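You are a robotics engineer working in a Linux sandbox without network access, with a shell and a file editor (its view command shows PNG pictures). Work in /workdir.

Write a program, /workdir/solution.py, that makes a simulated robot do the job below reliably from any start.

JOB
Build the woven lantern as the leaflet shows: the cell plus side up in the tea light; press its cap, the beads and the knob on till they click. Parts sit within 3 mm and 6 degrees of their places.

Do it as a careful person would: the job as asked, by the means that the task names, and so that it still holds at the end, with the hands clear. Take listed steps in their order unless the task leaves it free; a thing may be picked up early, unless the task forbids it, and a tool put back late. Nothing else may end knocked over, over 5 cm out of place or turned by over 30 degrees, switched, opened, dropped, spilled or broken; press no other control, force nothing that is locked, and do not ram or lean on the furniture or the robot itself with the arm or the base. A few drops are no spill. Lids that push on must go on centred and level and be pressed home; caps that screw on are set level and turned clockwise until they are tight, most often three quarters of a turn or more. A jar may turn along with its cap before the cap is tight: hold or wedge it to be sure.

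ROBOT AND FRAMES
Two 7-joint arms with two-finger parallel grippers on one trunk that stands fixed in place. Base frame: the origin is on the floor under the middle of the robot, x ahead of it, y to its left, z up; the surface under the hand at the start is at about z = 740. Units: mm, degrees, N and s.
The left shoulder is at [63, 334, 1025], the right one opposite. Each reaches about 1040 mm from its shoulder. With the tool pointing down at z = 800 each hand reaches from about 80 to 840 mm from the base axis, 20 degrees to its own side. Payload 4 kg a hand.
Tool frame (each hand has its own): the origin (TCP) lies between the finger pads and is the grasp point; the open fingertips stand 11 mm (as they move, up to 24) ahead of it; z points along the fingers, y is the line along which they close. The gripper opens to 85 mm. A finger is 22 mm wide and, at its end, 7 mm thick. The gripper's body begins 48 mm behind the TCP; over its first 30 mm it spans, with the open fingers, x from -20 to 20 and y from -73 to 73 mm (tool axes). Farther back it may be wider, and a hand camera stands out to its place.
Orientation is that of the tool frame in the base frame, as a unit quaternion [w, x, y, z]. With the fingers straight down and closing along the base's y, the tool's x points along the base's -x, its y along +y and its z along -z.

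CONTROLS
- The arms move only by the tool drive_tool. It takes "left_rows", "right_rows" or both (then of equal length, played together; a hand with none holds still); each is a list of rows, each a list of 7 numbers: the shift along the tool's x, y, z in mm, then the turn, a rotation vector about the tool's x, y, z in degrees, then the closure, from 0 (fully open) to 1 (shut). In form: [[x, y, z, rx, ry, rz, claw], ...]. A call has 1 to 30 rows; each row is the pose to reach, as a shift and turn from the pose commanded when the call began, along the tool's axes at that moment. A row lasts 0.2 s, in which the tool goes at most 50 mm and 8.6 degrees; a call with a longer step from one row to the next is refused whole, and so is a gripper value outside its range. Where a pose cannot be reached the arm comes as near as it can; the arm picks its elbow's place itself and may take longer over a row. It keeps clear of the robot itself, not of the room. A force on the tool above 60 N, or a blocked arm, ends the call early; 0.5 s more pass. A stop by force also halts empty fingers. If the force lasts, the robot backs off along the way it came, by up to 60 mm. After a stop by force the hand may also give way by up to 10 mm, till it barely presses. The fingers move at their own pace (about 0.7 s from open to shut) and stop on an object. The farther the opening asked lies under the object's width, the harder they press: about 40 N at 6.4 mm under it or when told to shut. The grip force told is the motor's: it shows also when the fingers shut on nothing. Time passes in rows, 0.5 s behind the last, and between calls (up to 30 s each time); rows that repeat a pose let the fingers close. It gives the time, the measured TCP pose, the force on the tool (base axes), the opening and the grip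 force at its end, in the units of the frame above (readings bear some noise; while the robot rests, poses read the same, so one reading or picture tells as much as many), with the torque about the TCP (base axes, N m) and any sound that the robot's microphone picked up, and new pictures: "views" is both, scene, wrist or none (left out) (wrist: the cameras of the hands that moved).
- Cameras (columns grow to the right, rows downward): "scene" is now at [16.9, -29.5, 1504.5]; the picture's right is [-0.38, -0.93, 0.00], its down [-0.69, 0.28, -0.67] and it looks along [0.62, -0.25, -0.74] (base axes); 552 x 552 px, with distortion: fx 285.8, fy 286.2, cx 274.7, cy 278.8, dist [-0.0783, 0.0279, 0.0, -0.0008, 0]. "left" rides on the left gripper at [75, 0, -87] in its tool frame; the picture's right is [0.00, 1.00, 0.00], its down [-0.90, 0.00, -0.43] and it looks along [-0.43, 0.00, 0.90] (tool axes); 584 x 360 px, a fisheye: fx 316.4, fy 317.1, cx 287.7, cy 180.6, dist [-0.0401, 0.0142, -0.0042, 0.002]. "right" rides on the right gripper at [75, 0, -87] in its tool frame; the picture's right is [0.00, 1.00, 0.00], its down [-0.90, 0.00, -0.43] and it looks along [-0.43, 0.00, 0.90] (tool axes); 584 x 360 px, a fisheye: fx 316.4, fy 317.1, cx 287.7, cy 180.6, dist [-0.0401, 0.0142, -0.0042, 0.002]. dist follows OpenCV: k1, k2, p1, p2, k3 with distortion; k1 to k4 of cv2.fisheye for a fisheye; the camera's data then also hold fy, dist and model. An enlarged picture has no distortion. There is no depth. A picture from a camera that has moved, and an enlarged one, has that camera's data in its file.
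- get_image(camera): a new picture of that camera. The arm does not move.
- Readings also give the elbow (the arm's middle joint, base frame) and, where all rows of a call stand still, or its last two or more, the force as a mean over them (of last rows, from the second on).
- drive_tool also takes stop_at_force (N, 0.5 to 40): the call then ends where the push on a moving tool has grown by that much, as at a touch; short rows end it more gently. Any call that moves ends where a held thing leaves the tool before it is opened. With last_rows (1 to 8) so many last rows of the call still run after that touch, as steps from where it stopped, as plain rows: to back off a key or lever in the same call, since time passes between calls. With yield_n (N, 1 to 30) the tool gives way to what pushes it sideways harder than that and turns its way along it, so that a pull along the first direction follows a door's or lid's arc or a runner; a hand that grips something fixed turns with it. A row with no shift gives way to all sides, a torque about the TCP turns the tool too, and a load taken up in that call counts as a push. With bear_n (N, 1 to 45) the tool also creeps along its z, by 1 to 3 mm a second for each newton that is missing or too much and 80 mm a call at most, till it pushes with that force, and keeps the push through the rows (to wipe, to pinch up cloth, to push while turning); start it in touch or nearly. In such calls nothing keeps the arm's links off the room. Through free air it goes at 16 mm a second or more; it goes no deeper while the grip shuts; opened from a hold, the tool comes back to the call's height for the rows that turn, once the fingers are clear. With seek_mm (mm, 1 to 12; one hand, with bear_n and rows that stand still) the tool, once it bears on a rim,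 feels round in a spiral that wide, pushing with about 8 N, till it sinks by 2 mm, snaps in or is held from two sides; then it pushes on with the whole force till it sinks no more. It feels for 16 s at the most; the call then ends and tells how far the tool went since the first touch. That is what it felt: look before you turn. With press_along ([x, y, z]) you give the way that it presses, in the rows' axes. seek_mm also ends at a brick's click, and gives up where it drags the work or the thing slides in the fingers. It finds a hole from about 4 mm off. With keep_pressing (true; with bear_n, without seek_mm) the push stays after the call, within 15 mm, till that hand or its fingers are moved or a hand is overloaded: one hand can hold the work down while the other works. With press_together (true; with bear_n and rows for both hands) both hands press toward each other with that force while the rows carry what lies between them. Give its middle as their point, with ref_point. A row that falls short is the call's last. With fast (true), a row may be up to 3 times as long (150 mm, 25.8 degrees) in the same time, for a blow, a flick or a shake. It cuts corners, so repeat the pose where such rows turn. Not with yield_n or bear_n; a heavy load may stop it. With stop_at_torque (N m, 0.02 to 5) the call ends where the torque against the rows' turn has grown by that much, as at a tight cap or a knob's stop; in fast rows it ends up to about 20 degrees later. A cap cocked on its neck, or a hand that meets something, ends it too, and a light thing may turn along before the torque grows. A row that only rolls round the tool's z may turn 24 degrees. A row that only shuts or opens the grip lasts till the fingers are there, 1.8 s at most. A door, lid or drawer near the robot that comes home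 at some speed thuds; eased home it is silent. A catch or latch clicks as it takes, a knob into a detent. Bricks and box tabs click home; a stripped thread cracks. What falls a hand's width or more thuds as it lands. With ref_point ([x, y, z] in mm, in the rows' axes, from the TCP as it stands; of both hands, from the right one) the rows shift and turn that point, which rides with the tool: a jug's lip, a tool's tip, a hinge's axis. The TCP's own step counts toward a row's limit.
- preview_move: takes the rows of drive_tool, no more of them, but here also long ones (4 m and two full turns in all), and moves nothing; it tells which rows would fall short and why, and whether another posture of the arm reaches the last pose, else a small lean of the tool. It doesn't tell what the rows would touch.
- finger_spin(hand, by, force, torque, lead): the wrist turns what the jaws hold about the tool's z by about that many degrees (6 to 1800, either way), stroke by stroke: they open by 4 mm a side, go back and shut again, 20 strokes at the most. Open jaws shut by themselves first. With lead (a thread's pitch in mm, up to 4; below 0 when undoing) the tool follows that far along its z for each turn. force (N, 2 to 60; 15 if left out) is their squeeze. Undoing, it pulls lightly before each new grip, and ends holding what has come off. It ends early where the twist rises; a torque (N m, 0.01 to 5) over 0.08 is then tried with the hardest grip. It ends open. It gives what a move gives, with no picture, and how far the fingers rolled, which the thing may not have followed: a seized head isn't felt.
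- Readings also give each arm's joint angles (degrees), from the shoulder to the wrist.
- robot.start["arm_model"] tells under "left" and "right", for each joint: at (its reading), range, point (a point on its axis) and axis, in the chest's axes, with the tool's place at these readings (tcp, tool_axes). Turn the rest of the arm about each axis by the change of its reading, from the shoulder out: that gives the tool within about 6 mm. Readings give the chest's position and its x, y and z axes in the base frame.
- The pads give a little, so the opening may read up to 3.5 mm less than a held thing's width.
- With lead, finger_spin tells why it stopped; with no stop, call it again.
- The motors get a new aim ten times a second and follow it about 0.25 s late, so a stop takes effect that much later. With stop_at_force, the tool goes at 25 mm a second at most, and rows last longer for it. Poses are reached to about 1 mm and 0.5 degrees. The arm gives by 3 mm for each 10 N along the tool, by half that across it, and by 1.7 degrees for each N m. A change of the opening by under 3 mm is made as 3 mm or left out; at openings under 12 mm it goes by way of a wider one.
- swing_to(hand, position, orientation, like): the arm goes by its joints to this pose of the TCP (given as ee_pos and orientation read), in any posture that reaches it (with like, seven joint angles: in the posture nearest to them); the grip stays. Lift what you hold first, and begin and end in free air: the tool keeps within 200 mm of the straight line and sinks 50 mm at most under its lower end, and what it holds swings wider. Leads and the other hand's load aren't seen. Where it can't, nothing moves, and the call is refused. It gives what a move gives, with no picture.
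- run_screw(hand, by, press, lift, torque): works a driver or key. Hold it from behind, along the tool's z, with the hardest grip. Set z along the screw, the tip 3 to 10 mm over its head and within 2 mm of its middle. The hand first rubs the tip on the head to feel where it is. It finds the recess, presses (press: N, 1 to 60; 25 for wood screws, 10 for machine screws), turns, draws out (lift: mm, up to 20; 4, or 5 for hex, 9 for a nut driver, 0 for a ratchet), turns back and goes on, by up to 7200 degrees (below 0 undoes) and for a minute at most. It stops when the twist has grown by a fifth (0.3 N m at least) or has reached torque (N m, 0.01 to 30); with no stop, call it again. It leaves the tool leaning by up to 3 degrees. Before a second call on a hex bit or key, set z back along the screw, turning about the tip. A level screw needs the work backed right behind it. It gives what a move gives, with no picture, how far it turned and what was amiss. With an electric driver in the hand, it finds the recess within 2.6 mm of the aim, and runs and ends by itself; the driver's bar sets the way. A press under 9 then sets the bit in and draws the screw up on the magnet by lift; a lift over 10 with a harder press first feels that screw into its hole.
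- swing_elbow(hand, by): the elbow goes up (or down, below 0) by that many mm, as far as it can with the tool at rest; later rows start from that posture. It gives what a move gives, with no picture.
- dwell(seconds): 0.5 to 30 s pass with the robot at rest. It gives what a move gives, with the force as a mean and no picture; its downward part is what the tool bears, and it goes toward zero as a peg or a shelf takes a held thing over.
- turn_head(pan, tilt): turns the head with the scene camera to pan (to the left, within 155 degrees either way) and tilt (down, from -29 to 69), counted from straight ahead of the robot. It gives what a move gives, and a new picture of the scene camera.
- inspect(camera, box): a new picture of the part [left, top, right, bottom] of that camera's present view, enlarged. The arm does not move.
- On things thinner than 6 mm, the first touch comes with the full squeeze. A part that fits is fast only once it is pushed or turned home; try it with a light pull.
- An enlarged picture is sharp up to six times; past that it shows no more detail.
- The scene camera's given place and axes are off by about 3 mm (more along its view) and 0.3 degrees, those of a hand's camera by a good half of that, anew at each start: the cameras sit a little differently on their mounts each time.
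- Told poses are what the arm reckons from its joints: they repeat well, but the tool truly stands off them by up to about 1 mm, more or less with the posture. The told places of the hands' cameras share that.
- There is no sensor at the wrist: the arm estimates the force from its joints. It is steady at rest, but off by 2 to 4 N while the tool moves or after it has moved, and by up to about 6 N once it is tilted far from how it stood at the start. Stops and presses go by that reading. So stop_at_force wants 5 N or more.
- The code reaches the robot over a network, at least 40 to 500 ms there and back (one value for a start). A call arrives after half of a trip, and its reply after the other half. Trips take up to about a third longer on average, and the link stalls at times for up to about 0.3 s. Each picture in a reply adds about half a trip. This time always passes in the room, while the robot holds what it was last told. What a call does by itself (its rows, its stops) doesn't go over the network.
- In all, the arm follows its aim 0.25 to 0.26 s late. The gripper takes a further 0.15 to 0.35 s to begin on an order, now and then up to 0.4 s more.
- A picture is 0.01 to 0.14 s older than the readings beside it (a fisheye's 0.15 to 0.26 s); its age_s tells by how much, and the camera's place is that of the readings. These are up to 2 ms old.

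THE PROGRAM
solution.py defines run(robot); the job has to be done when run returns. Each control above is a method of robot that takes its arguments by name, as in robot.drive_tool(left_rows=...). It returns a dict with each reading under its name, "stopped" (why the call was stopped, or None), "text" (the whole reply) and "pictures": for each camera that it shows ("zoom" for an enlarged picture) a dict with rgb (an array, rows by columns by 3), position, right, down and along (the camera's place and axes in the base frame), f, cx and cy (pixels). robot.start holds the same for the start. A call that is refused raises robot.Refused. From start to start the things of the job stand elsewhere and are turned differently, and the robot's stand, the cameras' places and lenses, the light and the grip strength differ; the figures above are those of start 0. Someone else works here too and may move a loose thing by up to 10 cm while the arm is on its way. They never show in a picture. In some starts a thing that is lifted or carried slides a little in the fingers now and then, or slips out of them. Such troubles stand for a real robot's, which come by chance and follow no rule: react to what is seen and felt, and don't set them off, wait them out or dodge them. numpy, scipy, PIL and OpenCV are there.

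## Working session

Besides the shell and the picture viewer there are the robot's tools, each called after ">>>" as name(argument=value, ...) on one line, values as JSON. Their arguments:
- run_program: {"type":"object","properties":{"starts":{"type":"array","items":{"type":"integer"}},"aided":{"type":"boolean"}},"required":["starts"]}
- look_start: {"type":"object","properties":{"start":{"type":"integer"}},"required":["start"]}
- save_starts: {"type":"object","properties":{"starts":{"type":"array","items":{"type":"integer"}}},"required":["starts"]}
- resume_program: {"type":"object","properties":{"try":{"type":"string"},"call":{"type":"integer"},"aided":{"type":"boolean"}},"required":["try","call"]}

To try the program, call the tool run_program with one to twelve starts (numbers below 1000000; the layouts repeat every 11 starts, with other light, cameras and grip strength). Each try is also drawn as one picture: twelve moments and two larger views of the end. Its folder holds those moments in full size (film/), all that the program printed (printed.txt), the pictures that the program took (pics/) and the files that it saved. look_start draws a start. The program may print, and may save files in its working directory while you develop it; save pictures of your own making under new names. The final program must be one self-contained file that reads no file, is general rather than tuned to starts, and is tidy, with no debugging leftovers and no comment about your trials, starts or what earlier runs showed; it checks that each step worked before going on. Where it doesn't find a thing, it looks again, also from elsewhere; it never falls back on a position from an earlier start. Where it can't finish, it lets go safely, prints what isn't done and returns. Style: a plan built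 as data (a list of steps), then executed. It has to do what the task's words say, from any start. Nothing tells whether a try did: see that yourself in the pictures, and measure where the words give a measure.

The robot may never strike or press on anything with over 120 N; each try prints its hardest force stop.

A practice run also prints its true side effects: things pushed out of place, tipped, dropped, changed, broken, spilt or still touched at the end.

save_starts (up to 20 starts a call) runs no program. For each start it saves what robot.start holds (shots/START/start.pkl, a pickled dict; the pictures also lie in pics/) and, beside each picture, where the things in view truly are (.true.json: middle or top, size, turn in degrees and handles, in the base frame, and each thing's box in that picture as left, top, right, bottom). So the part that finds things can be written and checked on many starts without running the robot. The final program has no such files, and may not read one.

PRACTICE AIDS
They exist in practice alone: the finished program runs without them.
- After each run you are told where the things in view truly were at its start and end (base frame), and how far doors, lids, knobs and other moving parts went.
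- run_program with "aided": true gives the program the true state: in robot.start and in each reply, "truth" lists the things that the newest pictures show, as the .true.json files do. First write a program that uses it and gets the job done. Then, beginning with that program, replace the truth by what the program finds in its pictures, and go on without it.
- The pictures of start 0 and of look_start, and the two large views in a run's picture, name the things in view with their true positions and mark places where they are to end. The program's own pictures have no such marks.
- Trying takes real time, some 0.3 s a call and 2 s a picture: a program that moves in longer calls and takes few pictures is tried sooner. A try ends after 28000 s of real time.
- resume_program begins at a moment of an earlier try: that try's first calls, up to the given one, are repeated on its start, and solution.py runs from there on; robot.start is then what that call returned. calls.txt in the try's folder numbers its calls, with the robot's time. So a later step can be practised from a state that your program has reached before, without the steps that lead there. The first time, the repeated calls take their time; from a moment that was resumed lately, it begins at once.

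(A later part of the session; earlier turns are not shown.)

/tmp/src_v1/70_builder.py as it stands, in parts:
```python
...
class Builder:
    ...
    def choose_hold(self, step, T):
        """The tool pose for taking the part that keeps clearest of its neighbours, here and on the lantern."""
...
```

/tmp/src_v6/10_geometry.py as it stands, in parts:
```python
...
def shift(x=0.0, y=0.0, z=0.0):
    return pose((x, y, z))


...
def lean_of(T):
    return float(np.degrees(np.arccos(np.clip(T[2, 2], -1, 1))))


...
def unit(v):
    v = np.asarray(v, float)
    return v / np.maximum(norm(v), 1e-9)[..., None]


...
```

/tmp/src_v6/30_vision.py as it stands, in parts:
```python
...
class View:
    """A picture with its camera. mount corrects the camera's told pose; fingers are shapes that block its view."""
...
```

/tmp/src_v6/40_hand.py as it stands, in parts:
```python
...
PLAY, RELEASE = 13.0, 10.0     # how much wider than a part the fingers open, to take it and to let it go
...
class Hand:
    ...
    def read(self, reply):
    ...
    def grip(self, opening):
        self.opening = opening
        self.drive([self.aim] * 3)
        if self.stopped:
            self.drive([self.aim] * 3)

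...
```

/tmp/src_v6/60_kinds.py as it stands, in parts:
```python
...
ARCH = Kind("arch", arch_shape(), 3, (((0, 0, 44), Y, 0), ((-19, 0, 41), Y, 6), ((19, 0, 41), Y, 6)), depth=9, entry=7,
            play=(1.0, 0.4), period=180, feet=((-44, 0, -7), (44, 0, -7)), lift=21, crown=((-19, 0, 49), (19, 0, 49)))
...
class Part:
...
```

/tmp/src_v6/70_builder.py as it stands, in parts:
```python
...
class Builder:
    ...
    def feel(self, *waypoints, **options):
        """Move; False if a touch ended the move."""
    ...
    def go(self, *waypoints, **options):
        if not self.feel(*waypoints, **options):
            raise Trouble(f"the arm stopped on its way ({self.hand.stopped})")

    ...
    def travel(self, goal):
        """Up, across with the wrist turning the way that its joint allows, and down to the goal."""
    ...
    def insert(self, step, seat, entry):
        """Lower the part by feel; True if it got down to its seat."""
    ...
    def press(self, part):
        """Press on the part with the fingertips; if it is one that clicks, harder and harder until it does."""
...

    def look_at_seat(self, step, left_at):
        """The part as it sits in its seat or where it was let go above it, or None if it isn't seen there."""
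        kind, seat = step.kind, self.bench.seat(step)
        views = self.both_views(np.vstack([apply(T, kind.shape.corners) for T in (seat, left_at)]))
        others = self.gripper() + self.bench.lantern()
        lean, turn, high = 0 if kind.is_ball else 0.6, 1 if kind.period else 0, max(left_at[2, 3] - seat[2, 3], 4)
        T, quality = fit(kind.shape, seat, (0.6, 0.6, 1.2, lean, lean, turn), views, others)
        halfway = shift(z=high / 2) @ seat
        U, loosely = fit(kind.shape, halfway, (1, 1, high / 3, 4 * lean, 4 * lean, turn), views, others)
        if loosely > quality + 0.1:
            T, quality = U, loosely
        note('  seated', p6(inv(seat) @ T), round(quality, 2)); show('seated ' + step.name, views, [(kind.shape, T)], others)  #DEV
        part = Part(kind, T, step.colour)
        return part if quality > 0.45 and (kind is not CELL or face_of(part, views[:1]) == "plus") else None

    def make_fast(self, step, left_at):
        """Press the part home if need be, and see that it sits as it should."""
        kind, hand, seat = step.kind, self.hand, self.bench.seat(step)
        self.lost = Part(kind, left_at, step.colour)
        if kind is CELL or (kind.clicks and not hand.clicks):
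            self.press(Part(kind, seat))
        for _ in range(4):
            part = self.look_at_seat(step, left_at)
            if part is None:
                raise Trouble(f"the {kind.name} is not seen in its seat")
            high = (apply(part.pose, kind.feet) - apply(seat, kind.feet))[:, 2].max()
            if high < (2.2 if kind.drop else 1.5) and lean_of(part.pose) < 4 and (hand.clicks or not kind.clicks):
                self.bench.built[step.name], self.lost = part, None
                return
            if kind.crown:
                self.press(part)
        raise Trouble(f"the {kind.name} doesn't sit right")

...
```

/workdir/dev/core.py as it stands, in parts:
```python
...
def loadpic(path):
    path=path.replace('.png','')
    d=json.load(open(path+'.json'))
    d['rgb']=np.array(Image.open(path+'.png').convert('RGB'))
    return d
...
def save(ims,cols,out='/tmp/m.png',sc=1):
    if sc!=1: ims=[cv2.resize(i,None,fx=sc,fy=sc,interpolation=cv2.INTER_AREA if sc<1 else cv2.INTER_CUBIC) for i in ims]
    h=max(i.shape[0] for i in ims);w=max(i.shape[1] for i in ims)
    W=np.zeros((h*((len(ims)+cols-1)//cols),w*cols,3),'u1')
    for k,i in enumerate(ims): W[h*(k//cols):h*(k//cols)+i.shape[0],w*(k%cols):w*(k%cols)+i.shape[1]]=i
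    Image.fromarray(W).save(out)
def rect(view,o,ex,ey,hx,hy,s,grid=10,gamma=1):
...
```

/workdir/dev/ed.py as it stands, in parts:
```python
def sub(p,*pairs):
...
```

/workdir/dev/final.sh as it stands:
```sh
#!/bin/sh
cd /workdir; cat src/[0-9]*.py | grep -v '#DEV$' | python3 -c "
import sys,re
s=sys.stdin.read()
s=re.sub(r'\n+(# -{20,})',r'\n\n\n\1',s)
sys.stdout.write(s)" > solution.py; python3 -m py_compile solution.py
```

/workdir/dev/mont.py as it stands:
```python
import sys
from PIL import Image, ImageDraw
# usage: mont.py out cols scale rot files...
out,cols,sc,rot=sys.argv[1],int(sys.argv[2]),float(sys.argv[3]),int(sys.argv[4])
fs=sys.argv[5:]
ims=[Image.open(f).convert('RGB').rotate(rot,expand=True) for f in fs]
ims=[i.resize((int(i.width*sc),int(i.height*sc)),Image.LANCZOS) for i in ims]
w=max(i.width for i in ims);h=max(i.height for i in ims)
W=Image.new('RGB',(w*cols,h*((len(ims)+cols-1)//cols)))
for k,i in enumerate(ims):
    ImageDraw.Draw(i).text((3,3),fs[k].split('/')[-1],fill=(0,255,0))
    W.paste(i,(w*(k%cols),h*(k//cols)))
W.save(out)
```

View /workdir/runs/035_start38/film.png

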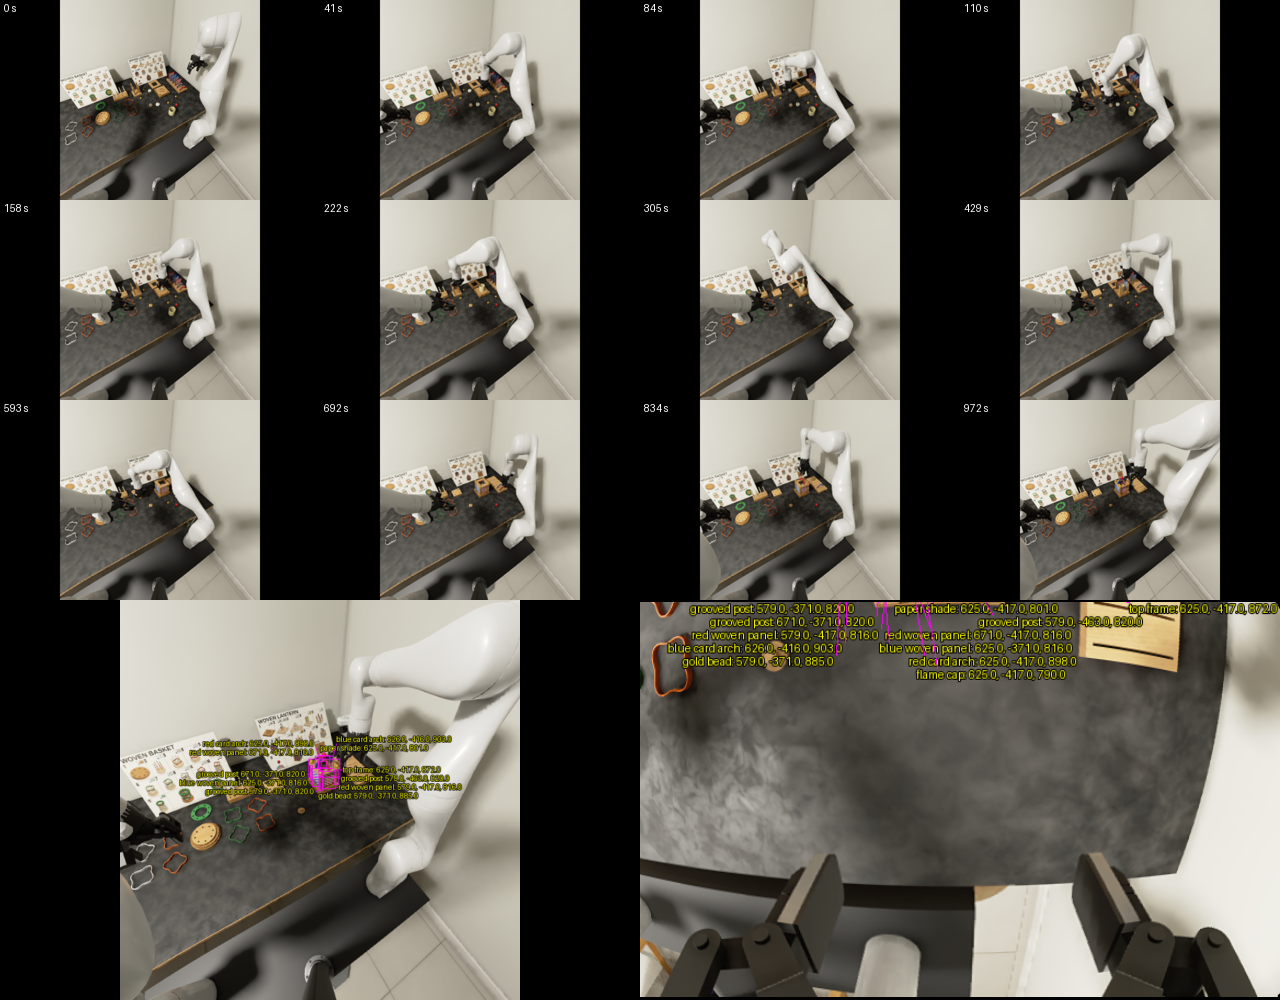

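```bash
cd /workdir; ls runs/006_start11/pics | grep png | tr '\n' ' '; python3 dev/mont.py /tmp/m.png 4 0.55 0 runs/035_start38/pics/{497,498,505,506}_zoom.png $(for s in 11 12 13 14 15 16 17 18 19 20 21; do ls runs/006_start$s/pics/*zoom.png 2>/dev/null | head -1; done)
```

```text
000_left.png 000_right.png 000_scene.png 004_right.png 006_right.png 010_right.png 013_right.png 017_right.png 
```

View /tmp/m.png

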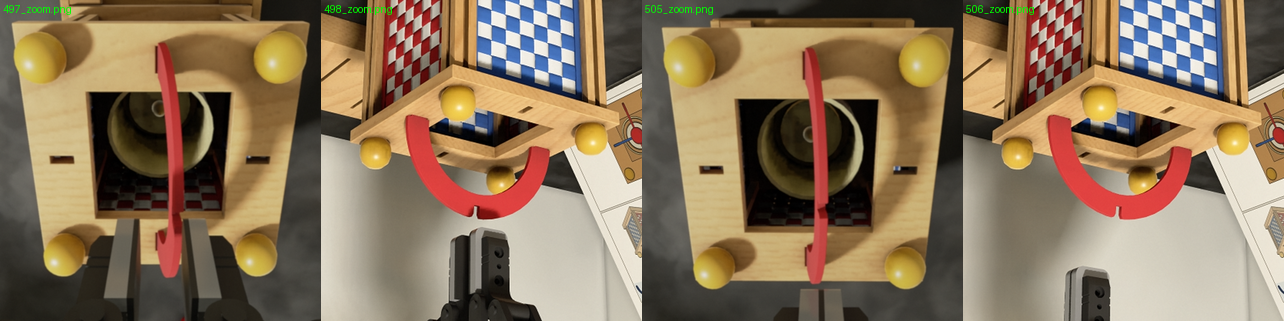

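```bash
cd /workdir; cat > /tmp/t.py <<'EOF'
exec(open('/workdir/dev/core.py').read())
ims=[]
for r in ['033_start%d'%s for s in (29,30,31,32,33,35,36)]+['035_start%d'%s for s in (37,38,39,45,50)]:
    fs=sorted(glob.glob(f'runs/{r}/pics/*_right.png'))[1:10]
    v=View(loadpic(fs[3])); y=-467 if int(r[-2:])%11 in (1,8) else -417
    ims.append(rect(v,(880,y,830),(0,-1,0),unit((.36,0,.93)),170,110,1.25,grid=0))
save(ims,3)
EOF
python3 /tmp/t.py
```

```text
(no output)
```

View /tmp/m.png

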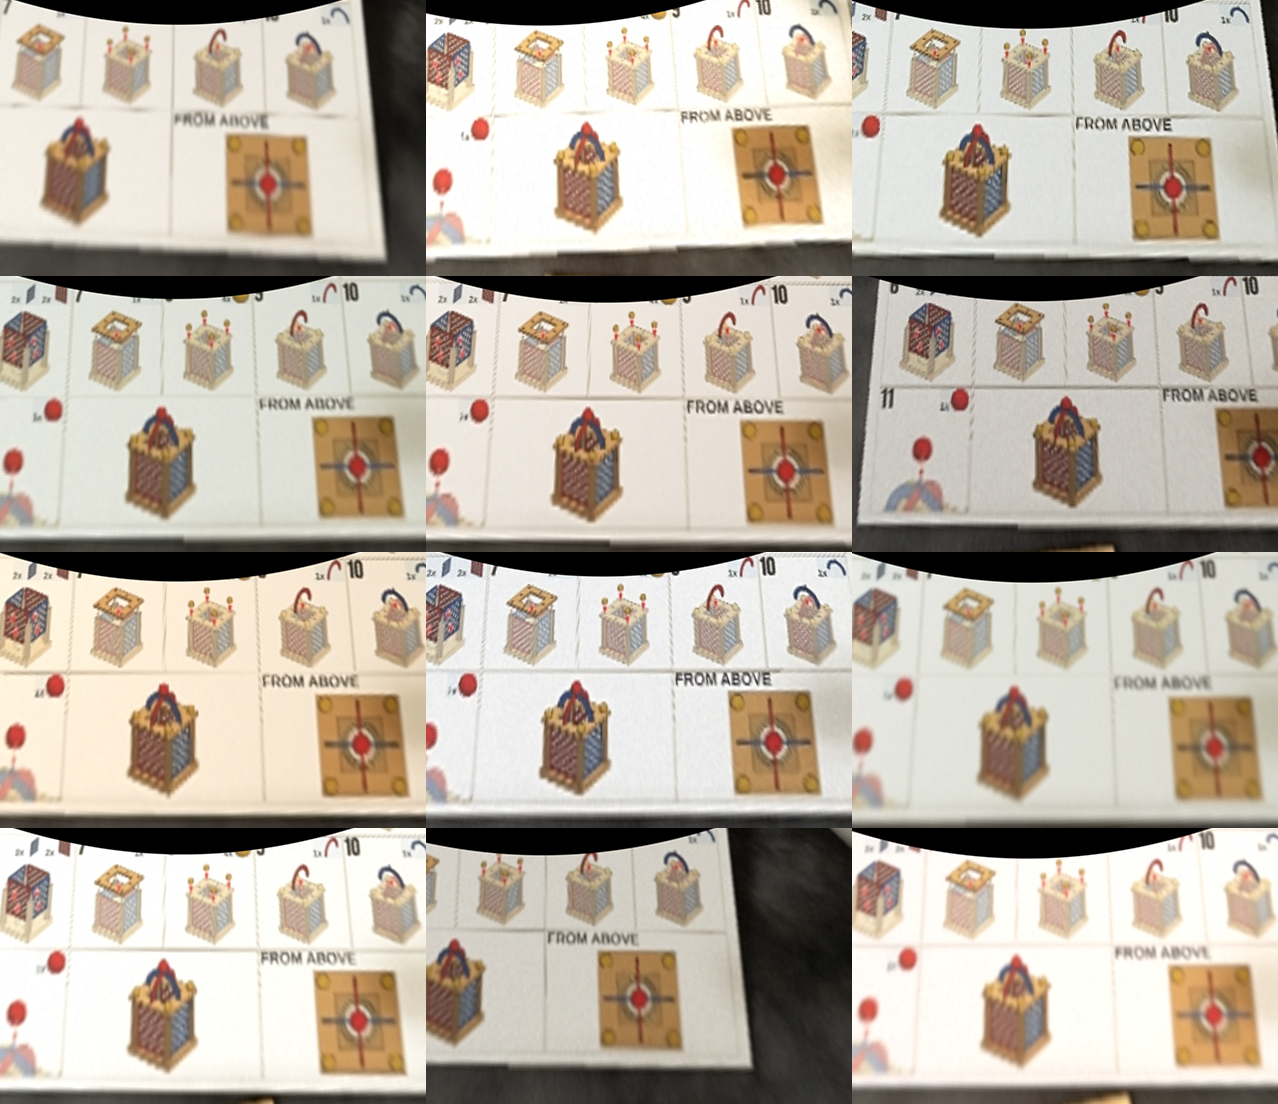

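```bash
cd /workdir; cat > /tmp/e1.py <<'EOF'
import sys; sys.path.insert(0,'dev')
from ed import sub
sub('src/70_builder.py',
'''    def look_at_seat(self, step, left_at):''','''    def straighten(self, meant):
        """Pinch a card that leans in its slots, so that it stands as it is meant to."""
        hand, hold = self.hand, choose_hold(self.hand, self.bench, meant, lambda held: 0)[1]
        if hold is not None:
            hand.opening = meant.kind.width + 2 * RELEASE
            self.travel(shift(z=30) @ hold)
            if self.feel(hold, step=4, stop_at_force=7):
                hand.grip(0)
                hand.grip(meant.kind.width + 2 * RELEASE)
            self.go(shift(z=30) @ hold, step=5)

    def look_at_seat(self, step, left_at):''',
'(1, 1, high / 3, 4 * lean, 4 * lean, turn)','(1, 1, high / 3, 6 * lean, 4 * lean, turn)',
'''            if high < (2.2 if kind.drop else 1.5) and lean_of(part.pose) < 4 and (hand.clicks or not kind.clicks):
''','''            upright = lean_of(part.pose) < (2.5 if kind.shape is ARCH.shape else 4)
            if high < (2.2 if kind.drop else 1.5) and upright and (hand.clicks or not kind.clicks):
''',
'''            if kind.crown:
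                self.press(part)
''','''            if kind.shape is ARCH.shape and high < 1.5:
                self.straighten(Part(ARCH, seat))
            elif kind.crown:
                self.press(part)
''')
EOF
python3 /tmp/e1.py; sed -i "s/^DROPS = .*/DROPS = {'panel': .5}; ONLY = list(range(4, 12))/" dev/x_slip.py; dev/build.sh dev/hooks.py dev/x_slip.py
```

```text
(no output)
```

>>> run_program(starts=[0,1,2,3,5,7], aided=true)

```text
start 0: the program ran to its end; ended at 557 s after 297 calls; force stops 0; side effects: none; picture: runs/036_start0/film.png
truly, at the start (base frame, mm): tea light body middle [575.0, -280.0, 747.0], turned -9.0 degrees; coin cell middle [520.0, -227.0, 756.0], turned -90.0 degrees; paper shade middle [625.0, -165.0, 775.0], turned -63.0 degrees; grooved post middle [718.0, -140.0, 812.0], turned -90.0 degrees; grooved post middle [772.0, -140.0, 812.0], turned -90.0 degrees; grooved post middle [718.0, -194.0, 812.0], turned -90.0 degrees; grooved post middle [772.0, -194.0, 812.0], turned -90.0 degrees; red woven panel middle [617.0, -627.0, 795.0], turned -90.0 degrees; blue woven panel middle [663.0, -627.0, 795.0], turned -90.0 degrees; red woven panel middle [755.0, -627.0, 795.0], turned -90.0 degrees; blue woven panel middle [709.0, -627.0, 795.0], turned -90.0 degrees; top frame middle [764.0, -377.0, 744.0], turned 2.0 degrees; red card arch middle [525.0, -627.0, 774.0], turned -90.0 degrees; blue card arch middle [571.0, -627.0, 778.0], turned -90.0 degrees; flame cap middle [670.0, -258.0, 755.0], turned -49.0 degrees; gold bead middle [463.0, -468.0, 749.0], turned -97.0 degrees
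truly, at the end (base frame, mm): tea light body middle [575.0, -280.0, 747.0], turned -9.0 degrees; coin cell middle [520.0, -227.0, 756.0], turned -90.0 degrees; paper shade middle [625.0, -165.0, 775.0], turned -63.0 degrees; grooved post middle [580.0, -464.0, 820.0], turned -89.0 degrees; grooved post middle [580.0, -372.0, 820.0], turned -180.0 degrees; grooved post middle [672.0, -464.0, 820.0], turned -92.0 degrees; grooved post middle [672.0, -372.0, 820.0], turned -90.0 degrees; red woven panel middle [672.0, -417.0, 816.0], turned -90.0 degrees; blue woven panel middle [626.0, -463.0, 816.0], turned 0.0 degrees; red woven panel middle [755.0, -627.0, 795.0], turned -90.0 degrees; blue woven panel middle [581.0, -539.0, 755.0], turned -98.0 degrees; top frame middle [764.0, -377.0, 744.0], turned 2.0 degrees; red card arch middle [525.0, -627.0, 774.0], turned -90.0 degrees; blue card arch middle [571.0, -629.0, 779.0], turned -90.0 degrees; flame cap middle [670.0, -258.0, 755.0], turned -49.0 degrees; gold bead middle [463.0, -468.0, 749.0], turned -97.0 degrees
left panel: the panel has slipped out of the fingers
Stopped: no panel was found that can be picked up
Not done: tea light, cell, cap, shade, left panel, near panel, frame, bead on the far right post, bead on the near right post, bead on the far left post, bead on the near left post, red arch, blue arch, knob

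start 1: the program ran to its end; ended at 670 s after 346 calls; force stops 0; side effects: none; picture: runs/036_start1/film.png
truly, at the start (base frame, mm): tea light body middle [383.0, -488.0, 747.0], turned 124.0 degrees; coin cell middle [520.0, -277.0, 756.0], turned -90.0 degrees; paper shade middle [638.0, -217.0, 775.0], turned 109.0 degrees; grooved post middle [718.0, -191.0, 812.0], turned -90.0 degrees; grooved post middle [772.0, -191.0, 812.0], turned -90.0 degrees; grooved post middle [718.0, -245.0, 812.0], turned -90.0 degrees; grooved post middle [772.0, -245.0, 812.0], turned -90.0 degrees; red woven panel middle [616.0, -677.0, 795.0], turned -90.0 degrees; blue woven panel middle [662.0, -678.0, 795.0], turned -90.0 degrees; red woven panel middle [754.0, -677.0, 795.0], turned -90.0 degrees; blue woven panel middle [708.0, -677.0, 795.0], turned -90.0 degrees; top frame middle [772.0, -465.0, 744.0], turned -87.0 degrees; red card arch middle [525.0, -677.0, 774.0], turned -90.0 degrees; blue card arch middle [571.0, -677.0, 778.0], turned -90.0 degrees; flame cap middle [457.0, -297.0, 755.0], turned 105.0 degrees; gold bead middle [603.0, -326.0, 749.0], turned -35.0 degrees
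truly, at the end (base frame, mm): tea light body middle [383.0, -488.0, 747.0], turned 124.0 degrees; coin cell middle [520.0, -277.0, 756.0], turned -90.0 degrees; paper shade middle [638.0, -217.0, 775.0], turned 109.0 degrees; grooved post middle [579.0, -514.0, 820.0], turned -90.0 degrees; grooved post middle [578.0, -421.0, 820.0], turned -90.0 degrees; grooved post middle [671.0, -513.0, 820.0], turned -90.0 degrees; grooved post middle [671.0, -421.0, 820.0], turned -89.0 degrees; red woven panel middle [671.0, -467.0, 816.0], turned -89.0 degrees; blue woven panel middle [626.0, -513.0, 816.0], turned 0.0 degrees; red woven panel middle [754.0, -677.0, 795.0], turned -90.0 degrees; blue woven panel middle [627.0, -662.0, 763.0], turned -90.0 degrees; top frame middle [772.0, -465.0, 744.0], turned -87.0 degrees; red card arch middle [525.0, -677.0, 774.0], turned -90.0 degrees; blue card arch middle [571.0, -678.0, 779.0], turned -90.0 degrees; flame cap middle [457.0, -297.0, 755.0], turned 105.0 degrees; gold bead middle [603.0, -326.0, 749.0], turned -35.0 degrees
far panel: the panel has slipped out of the fingers
left panel: the panel has slipped out of the fingers
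Stopped: no panel was found that can be picked up
Not done: tea light, cell, cap, shade, left panel, near panel, frame, bead on the far right post, bead on the near right post, bead on the far left post, bead on the near left post, red arch, blue arch, knob

start 2: the program ran to its end; ended at 646 s after 327 calls; force stops 0; side effects: none; picture: runs/036_start2/film.png
truly, at the start (base frame, mm): tea light body middle [484.0, -157.0, 747.0], turned 40.0 degrees; coin cell middle [520.0, -227.0, 756.0], turned -90.0 degrees; paper shade middle [426.0, -375.0, 775.0], turned 24.0 degrees; grooved post middle [718.0, -141.0, 812.0], turned -90.0 degrees; grooved post middle [772.0, -141.0, 812.0], turned -90.0 degrees; grooved post middle [718.0, -195.0, 812.0], turned -90.0 degrees; grooved post middle [772.0, -195.0, 812.0], turned -90.0 degrees; red woven panel middle [616.0, -627.0, 795.0], turned -90.0 degrees; blue woven panel middle [662.0, -628.0, 795.0], turned -90.0 degrees; red woven panel middle [754.0, -627.0, 795.0], turned -90.0 degrees; blue woven panel middle [708.0, -627.0, 795.0], turned -90.0 degrees; top frame middle [777.0, -398.0, 744.0], turned -87.0 degrees; red card arch middle [525.0, -627.0, 774.0], turned -90.0 degrees; blue card arch middle [571.0, -627.0, 778.0], turned -90.0 degrees; flame cap middle [642.0, -211.0, 755.0], turned 73.0 degrees; gold bead middle [466.0, -277.0, 749.0], turned -25.0 degrees
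truly, at the end (base frame, mm): tea light body middle [484.0, -157.0, 747.0], turned 40.0 degrees; coin cell middle [520.0, -227.0, 756.0], turned -90.0 degrees; paper shade middle [426.0, -375.0, 775.0], turned 24.0 degrees; grooved post middle [579.0, -463.0, 820.0], turned -91.0 degrees; grooved post middle [580.0, -371.0, 820.0], turned -180.0 degrees; grooved post middle [672.0, -463.0, 820.0], turned -90.0 degrees; grooved post middle [672.0, -371.0, 820.0], turned -90.0 degrees; red woven panel middle [672.0, -417.0, 816.0], turned -89.0 degrees; blue woven panel middle [629.0, -503.0, 759.0], turned 32.0 degrees; red woven panel middle [754.0, -627.0, 795.0], turned -90.0 degrees; blue woven panel middle [626.0, -464.0, 822.0], turned 0.0 degrees; top frame middle [777.0, -398.0, 744.0], turned -87.0 degrees; red card arch middle [525.0, -627.0, 774.0], turned -90.0 degrees; blue card arch middle [571.0, -627.0, 778.0], turned -90.0 degrees; flame cap middle [642.0, -211.0, 755.0], turned 73.0 degrees; gold bead middle [466.0, -277.0, 749.0], turned -25.0 degrees
right panel: the panel has slipped out of the fingers
Stopped: no panel was found that can be picked up
Not done: tea light, cell, cap, shade, left panel, near panel, frame, bead on the far right post, bead on the near right post, bead on the far left post, bead on the near left post, red arch, blue arch, knob

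start 3: the program ran to its end; ended at 607 s after 306 calls; force stops 0; side effects: none; picture: runs/036_start3/film.png
truly, at the start (base frame, mm): tea light body middle [572.0, -309.0, 747.0], turned -95.0 degrees; coin cell middle [520.0, -227.0, 756.0], turned -90.0 degrees; paper shade middle [640.0, -211.0, 775.0], turned -71.0 degrees; grooved post middle [718.0, -141.0, 812.0], turned -90.0 degrees; grooved post middle [772.0, -141.0, 812.0], turned -90.0 degrees; grooved post middle [718.0, -195.0, 812.0], turned -90.0 degrees; grooved post middle [772.0, -195.0, 812.0], turned -90.0 degrees; red woven panel middle [616.0, -627.0, 795.0], turned -90.0 degrees; blue woven panel middle [662.0, -628.0, 795.0], turned -90.0 degrees; red woven panel middle [754.0, -627.0, 795.0], turned -90.0 degrees; blue woven panel middle [708.0, -627.0, 795.0], turned -90.0 degrees; top frame middle [755.0, -481.0, 744.0], turned 161.0 degrees; red card arch middle [525.0, -627.0, 774.0], turned -90.0 degrees; blue card arch middle [571.0, -627.0, 778.0], turned -90.0 degrees; flame cap middle [489.0, -166.0, 755.0], turned 83.0 degrees; gold bead middle [493.0, -373.0, 749.0], turned -122.0 degrees
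truly, at the end (base frame, mm): tea light body middle [572.0, -309.0, 747.0], turned -95.0 degrees; coin cell middle [520.0, -227.0, 756.0], turned -90.0 degrees; paper shade middle [640.0, -211.0, 775.0], turned -71.0 degrees; grooved post middle [579.0, -464.0, 820.0], turned -90.0 degrees; grooved post middle [580.0, -372.0, 820.0], turned -179.0 degrees; grooved post middle [672.0, -464.0, 820.0], turned -90.0 degrees; grooved post middle [672.0, -372.0, 820.0], turned -90.0 degrees; red woven panel middle [672.0, -419.0, 816.0], turned -90.0 degrees; blue woven panel middle [626.0, -464.0, 816.0], turned 0.0 degrees; red woven panel middle [754.0, -627.0, 795.0], turned -90.0 degrees; blue woven panel middle [626.0, -618.0, 763.0], turned -90.0 degrees; top frame middle [755.0, -481.0, 744.0], turned 161.0 degrees; red card arch middle [525.0, -627.0, 774.0], turned -90.0 degrees; blue card arch middle [571.0, -627.0, 778.0], turned -90.0 degrees; flame cap middle [489.0, -166.0, 755.0], turned 83.0 degrees; gold bead middle [493.0, -373.0, 749.0], turned -122.0 degrees
left panel: the panel has slipped out of the fingers
Stopped: no panel was found that can be picked up
Not done: tea light, cell, cap, shade, left panel, near panel, frame, bead on the far right post, bead on the near right post, bead on the far left post, bead on the near left post, red arch, blue arch, knob

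start 5: the program ran to its end; ended at 1295 s after 573 calls; force stops 0; side effects: none; picture: runs/036_start5/film.png
truly, at the start (base frame, mm): tea light body middle [702.0, -305.0, 747.0], turned 15.0 degrees; coin cell middle [520.0, -227.0, 756.0], turned -90.0 degrees; paper shade middle [343.0, -356.0, 775.0], turned 143.0 degrees; grooved post middle [718.0, -140.0, 812.0], turned -90.0 degrees; grooved post middle [772.0, -140.0, 812.0], turned -90.0 degrees; grooved post middle [718.0, -194.0, 812.0], turned -90.0 degrees; grooved post middle [772.0, -194.0, 812.0], turned -90.0 degrees; red woven panel middle [617.0, -627.0, 795.0], turned -90.0 degrees; blue woven panel middle [663.0, -627.0, 795.0], turned -90.0 degrees; red woven panel middle [755.0, -627.0, 795.0], turned -90.0 degrees; blue woven panel middle [709.0, -627.0, 795.0], turned -90.0 degrees; top frame middle [775.0, -404.0, 744.0], turned -87.0 degrees; red card arch middle [525.0, -627.0, 774.0], turned -90.0 degrees; blue card arch middle [571.0, -627.0, 778.0], turned -90.0 degrees; flame cap middle [493.0, -292.0, 755.0], turned 167.0 degrees; gold bead middle [487.0, -509.0, 749.0], turned -125.0 degrees
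truly, at the end (base frame, mm): tea light body middle [702.0, -305.0, 747.0], turned 15.0 degrees; coin cell middle [520.0, -227.0, 756.0], turned -90.0 degrees; paper shade middle [343.0, -356.0, 775.0], turned 143.0 degrees; grooved post middle [576.0, -463.0, 820.0], turned -90.0 degrees; grooved post middle [580.0, -372.0, 820.0], turned -180.0 degrees; grooved post middle [676.0, -463.0, 820.0], turned -90.0 degrees; grooved post middle [674.0, -371.0, 820.0], turned -180.0 degrees; red woven panel middle [675.0, -417.0, 816.0], turned -89.0 degrees; blue woven panel middle [628.0, -504.0, 771.0], turned -5.0 degrees; red woven panel middle [755.0, -627.0, 795.0], turned -90.0 degrees; blue woven panel middle [612.0, -512.0, 770.0], turned 17.0 degrees; top frame middle [775.0, -404.0, 744.0], turned -87.0 degrees; red card arch middle [525.0, -627.0, 774.0], turned -90.0 degrees; blue card arch middle [571.0, -627.0, 778.0], turned -90.0 degrees; flame cap middle [493.0, -292.0, 755.0], turned 167.0 degrees; gold bead middle [487.0, -509.0, 749.0], turned -125.0 degrees
right panel: the panel has slipped out of the fingers
right panel: the panel is not seen in its seat
Stopped: no panel was found that can be picked up
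Not done: tea light, cell, cap, shade, right panel, left panel, near panel, frame, bead on the far right post, bead on the near right post, bead on the far left post, bead on the near left post, red arch, blue arch, knob

start 7: the program ran to its end; ended at 1723 s after 1134 calls; force stops 0; side effects: none; picture: runs/036_start7/film.png
truly, at the start (base frame, mm): tea light body middle [455.0, -594.0, 747.0], turned -113.0 degrees; coin cell middle [520.0, -227.0, 756.0], turned -90.0 degrees; paper shade middle [752.0, -268.0, 775.0], turned 74.0 degrees; grooved post middle [718.0, -141.0, 812.0], turned -90.0 degrees; grooved post middle [772.0, -141.0, 812.0], turned -90.0 degrees; grooved post middle [718.0, -195.0, 812.0], turned -90.0 degrees; grooved post middle [772.0, -195.0, 812.0], turned -90.0 degrees; red woven panel middle [616.0, -627.0, 795.0], turned -90.0 degrees; blue woven panel middle [662.0, -628.0, 795.0], turned -90.0 degrees; red woven panel middle [754.0, -627.0, 795.0], turned -90.0 degrees; blue woven panel middle [708.0, -627.0, 795.0], turned -90.0 degrees; top frame middle [761.0, -438.0, 744.0], turned -3.0 degrees; red card arch middle [525.0, -627.0, 774.0], turned -90.0 degrees; blue card arch middle [571.0, -627.0, 778.0], turned -90.0 degrees; flame cap middle [429.0, -255.0, 755.0], turned -45.0 degrees; gold bead middle [656.0, -259.0, 749.0], turned 3.0 degrees
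truly, at the end (base frame, mm): tea light body middle [455.0, -594.0, 747.0], turned -113.0 degrees; coin cell middle [520.0, -227.0, 756.0], turned -90.0 degrees; paper shade middle [752.0, -268.0, 775.0], turned 74.0 degrees; grooved post middle [579.0, -464.0, 820.0], turned -90.0 degrees; grooved post middle [579.0, -371.0, 820.0], turned 180.0 degrees; grooved post middle [671.0, -464.0, 820.0], turned -90.0 degrees; grooved post middle [671.0, -372.0, 820.0], turned -89.0 degrees; red woven panel middle [663.0, -573.0, 801.0], turned -168.0 degrees; blue woven panel middle [662.0, -628.0, 795.0], turned -90.0 degrees; red woven panel middle [754.0, -627.0, 795.0], turned -90.0 degrees; blue woven panel middle [710.0, -628.0, 795.0], turned -90.0 degrees; top frame middle [761.0, -438.0, 744.0], turned -3.0 degrees; red card arch middle [525.0, -627.0, 774.0], turned -90.0 degrees; blue card arch middle [571.0, -627.0, 778.0], turned -90.0 degrees; flame cap middle [429.0, -255.0, 755.0], turned -45.0 degrees; gold bead middle [656.0, -259.0, 749.0], turned 3.0 degrees
far right post: the post has slipped out of the fingers
far left post: the post has slipped out of the fingers
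far panel: the panel has slipped out of the fingers
far panel: the panel doesn't go into its seat
far panel: the panel doesn't go into its seat
far panel: the panel doesn't go into its seat
far panel: the panel doesn't go into its seat
far panel: the panel doesn't go into its seat
far panel: the panel doesn't go into its seat
far panel: the panel doesn't go into its seat
far panel: the panel doesn't go into its seat
Stopped: the far panel could not be fitted
Not done: tea light, cell, cap, shade, far panel, right panel, left panel, near panel, frame, bead on the far right post, bead on the near right post, bead on the far left post, bead on the near left post, red arch, blue arch, knob
```

```bash
cd /workdir && ls && ls dev src && wc -l src/* && diff <(cat dev/good_v1.py) <(bash dev/final.sh >/dev/null 2>&1; cat solution.py) | head -120
```

```text
__pycache__
dev
pics
runs
shots
solution.py
src
start0
dev:
build.sh
core.py
ed.py
final.sh
good_v1.py
hooks.py
lg.sh
lib0.py
mkcases.py
mont.py
off.py
quals.py
rec.sh
t_ev.py
t_ex.py
t_hold.py
t_locate.py
tries.py
undef.py
x_drop.py
x_press.py
x_seek.py
x_settle.py
x_shade.py
x_slip.py
x_survey.py
x_wedge.py

src:
00_header.py
10_geometry.py
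20_shapes.py
25_parts.py
30_vision.py
40_hand.py
50_survey.py
60_kinds.py
62_strays.py
65_bench.py
70_builder.py
     8 src/00_header.py
    89 src/10_geometry.py
   136 src/20_shapes.py
   107 src/25_parts.py
   174 src/30_vision.py
   237 src/40_hand.py
   173 src/50_survey.py
   129 src/60_kinds.py
   172 src/62_strays.py
   268 src/65_bench.py
   549 src/70_builder.py
  2042 total
1895a1896,1906
>     def straighten(self, meant):
>         """Pinch a card that leans in its slots, so that it stands as it is meant to."""
>         hand, hold = self.hand, choose_hold(self.hand, self.bench, meant, lambda held: 0)[1]
>         if hold is not None:
>             hand.opening = meant.kind.width + 2 * RELEASE
>             self.travel(shift(z=30) @ hold)
>             if self.feel(hold, step=4, stop_at_force=7):
>                 hand.grip(0)
>                 hand.grip(meant.kind.width + 2 * RELEASE)
>             self.go(shift(z=30) @ hold, step=5)
> 
1904c1915
<         U, loosely = fit(kind.shape, halfway, (1, 1, high / 3, 4 * lean, 4 * lean, turn), views, others)
---
>         U, loosely = fit(kind.shape, halfway, (1, 1, high / 3, 6 * lean, 4 * lean, turn), views, others)
1921c1932,1933
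<             if high < (2.2 if kind.drop else 1.5) and lean_of(part.pose) < 4 and (hand.clicks or not kind.clicks):
---
>             upright = lean_of(part.pose) < (2.5 if kind.shape is ARCH.shape else 4)
>             if high < (2.2 if kind.drop else 1.5) and upright and (hand.clicks or not kind.clicks):
1924c1936,1938
<             if kind.crown:
---
>             if kind.shape is ARCH.shape and high < 1.5:
>                 self.straighten(Part(ARCH, seat))
>             elif kind.crown:
```

```bash
cd /workdir && cat dev/final.sh && cat dev/build.sh && cat dev/rec.sh && cat dev/lg.sh && wc solution.py && ls runs | tail -20
```

```text
#!/bin/sh
cd /workdir; cat src/[0-9]*.py | grep -v '#DEV$' | python3 -c "
import sys,re
s=sys.stdin.read()
s=re.sub(r'\n+(# -{20,})',r'\n\n\n\1',s)
sys.stdout.write(s)" > solution.py; python3 -m py_compile solution.py
#!/bin/sh
cd /workdir; cat src/[0-9]*.py "$@" > solution.py; python3 -m py_compile solution.py
#!/bin/sh
for f in "$@"; do echo "== $f"; dev/lg.sh runs/$f/log.txt | grep -E "${PAT:-DROP|examined|TRUE|hold.*(tilt -?[3-9][0-9]|cost [0-9]{3}|cost [3-9][0-9])|no hold|rest |TROUBLE|unwound|short by}" | sed -E 's/array//g; s/right hand out of reach, approached as far as the arm can//' | cut -c1-${W:-150} | head -${N:-40}; done
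#!/bin/sh
# compact log
sed -E 's/ +/ /g; s/\[ /[/g; s/ \]/]/g' "$@" | grep -v 'stopped in row.*changed'
 2013 12118 98821 solution.py
033_start31
033_start32
033_start33
033_start34
033_start35
033_start36
034_start30
035_start37
035_start38
035_start39
035_start45
035_start48
035_start49
035_start50
036_start0
036_start1
036_start2
036_start3
036_start5
036_start7
```

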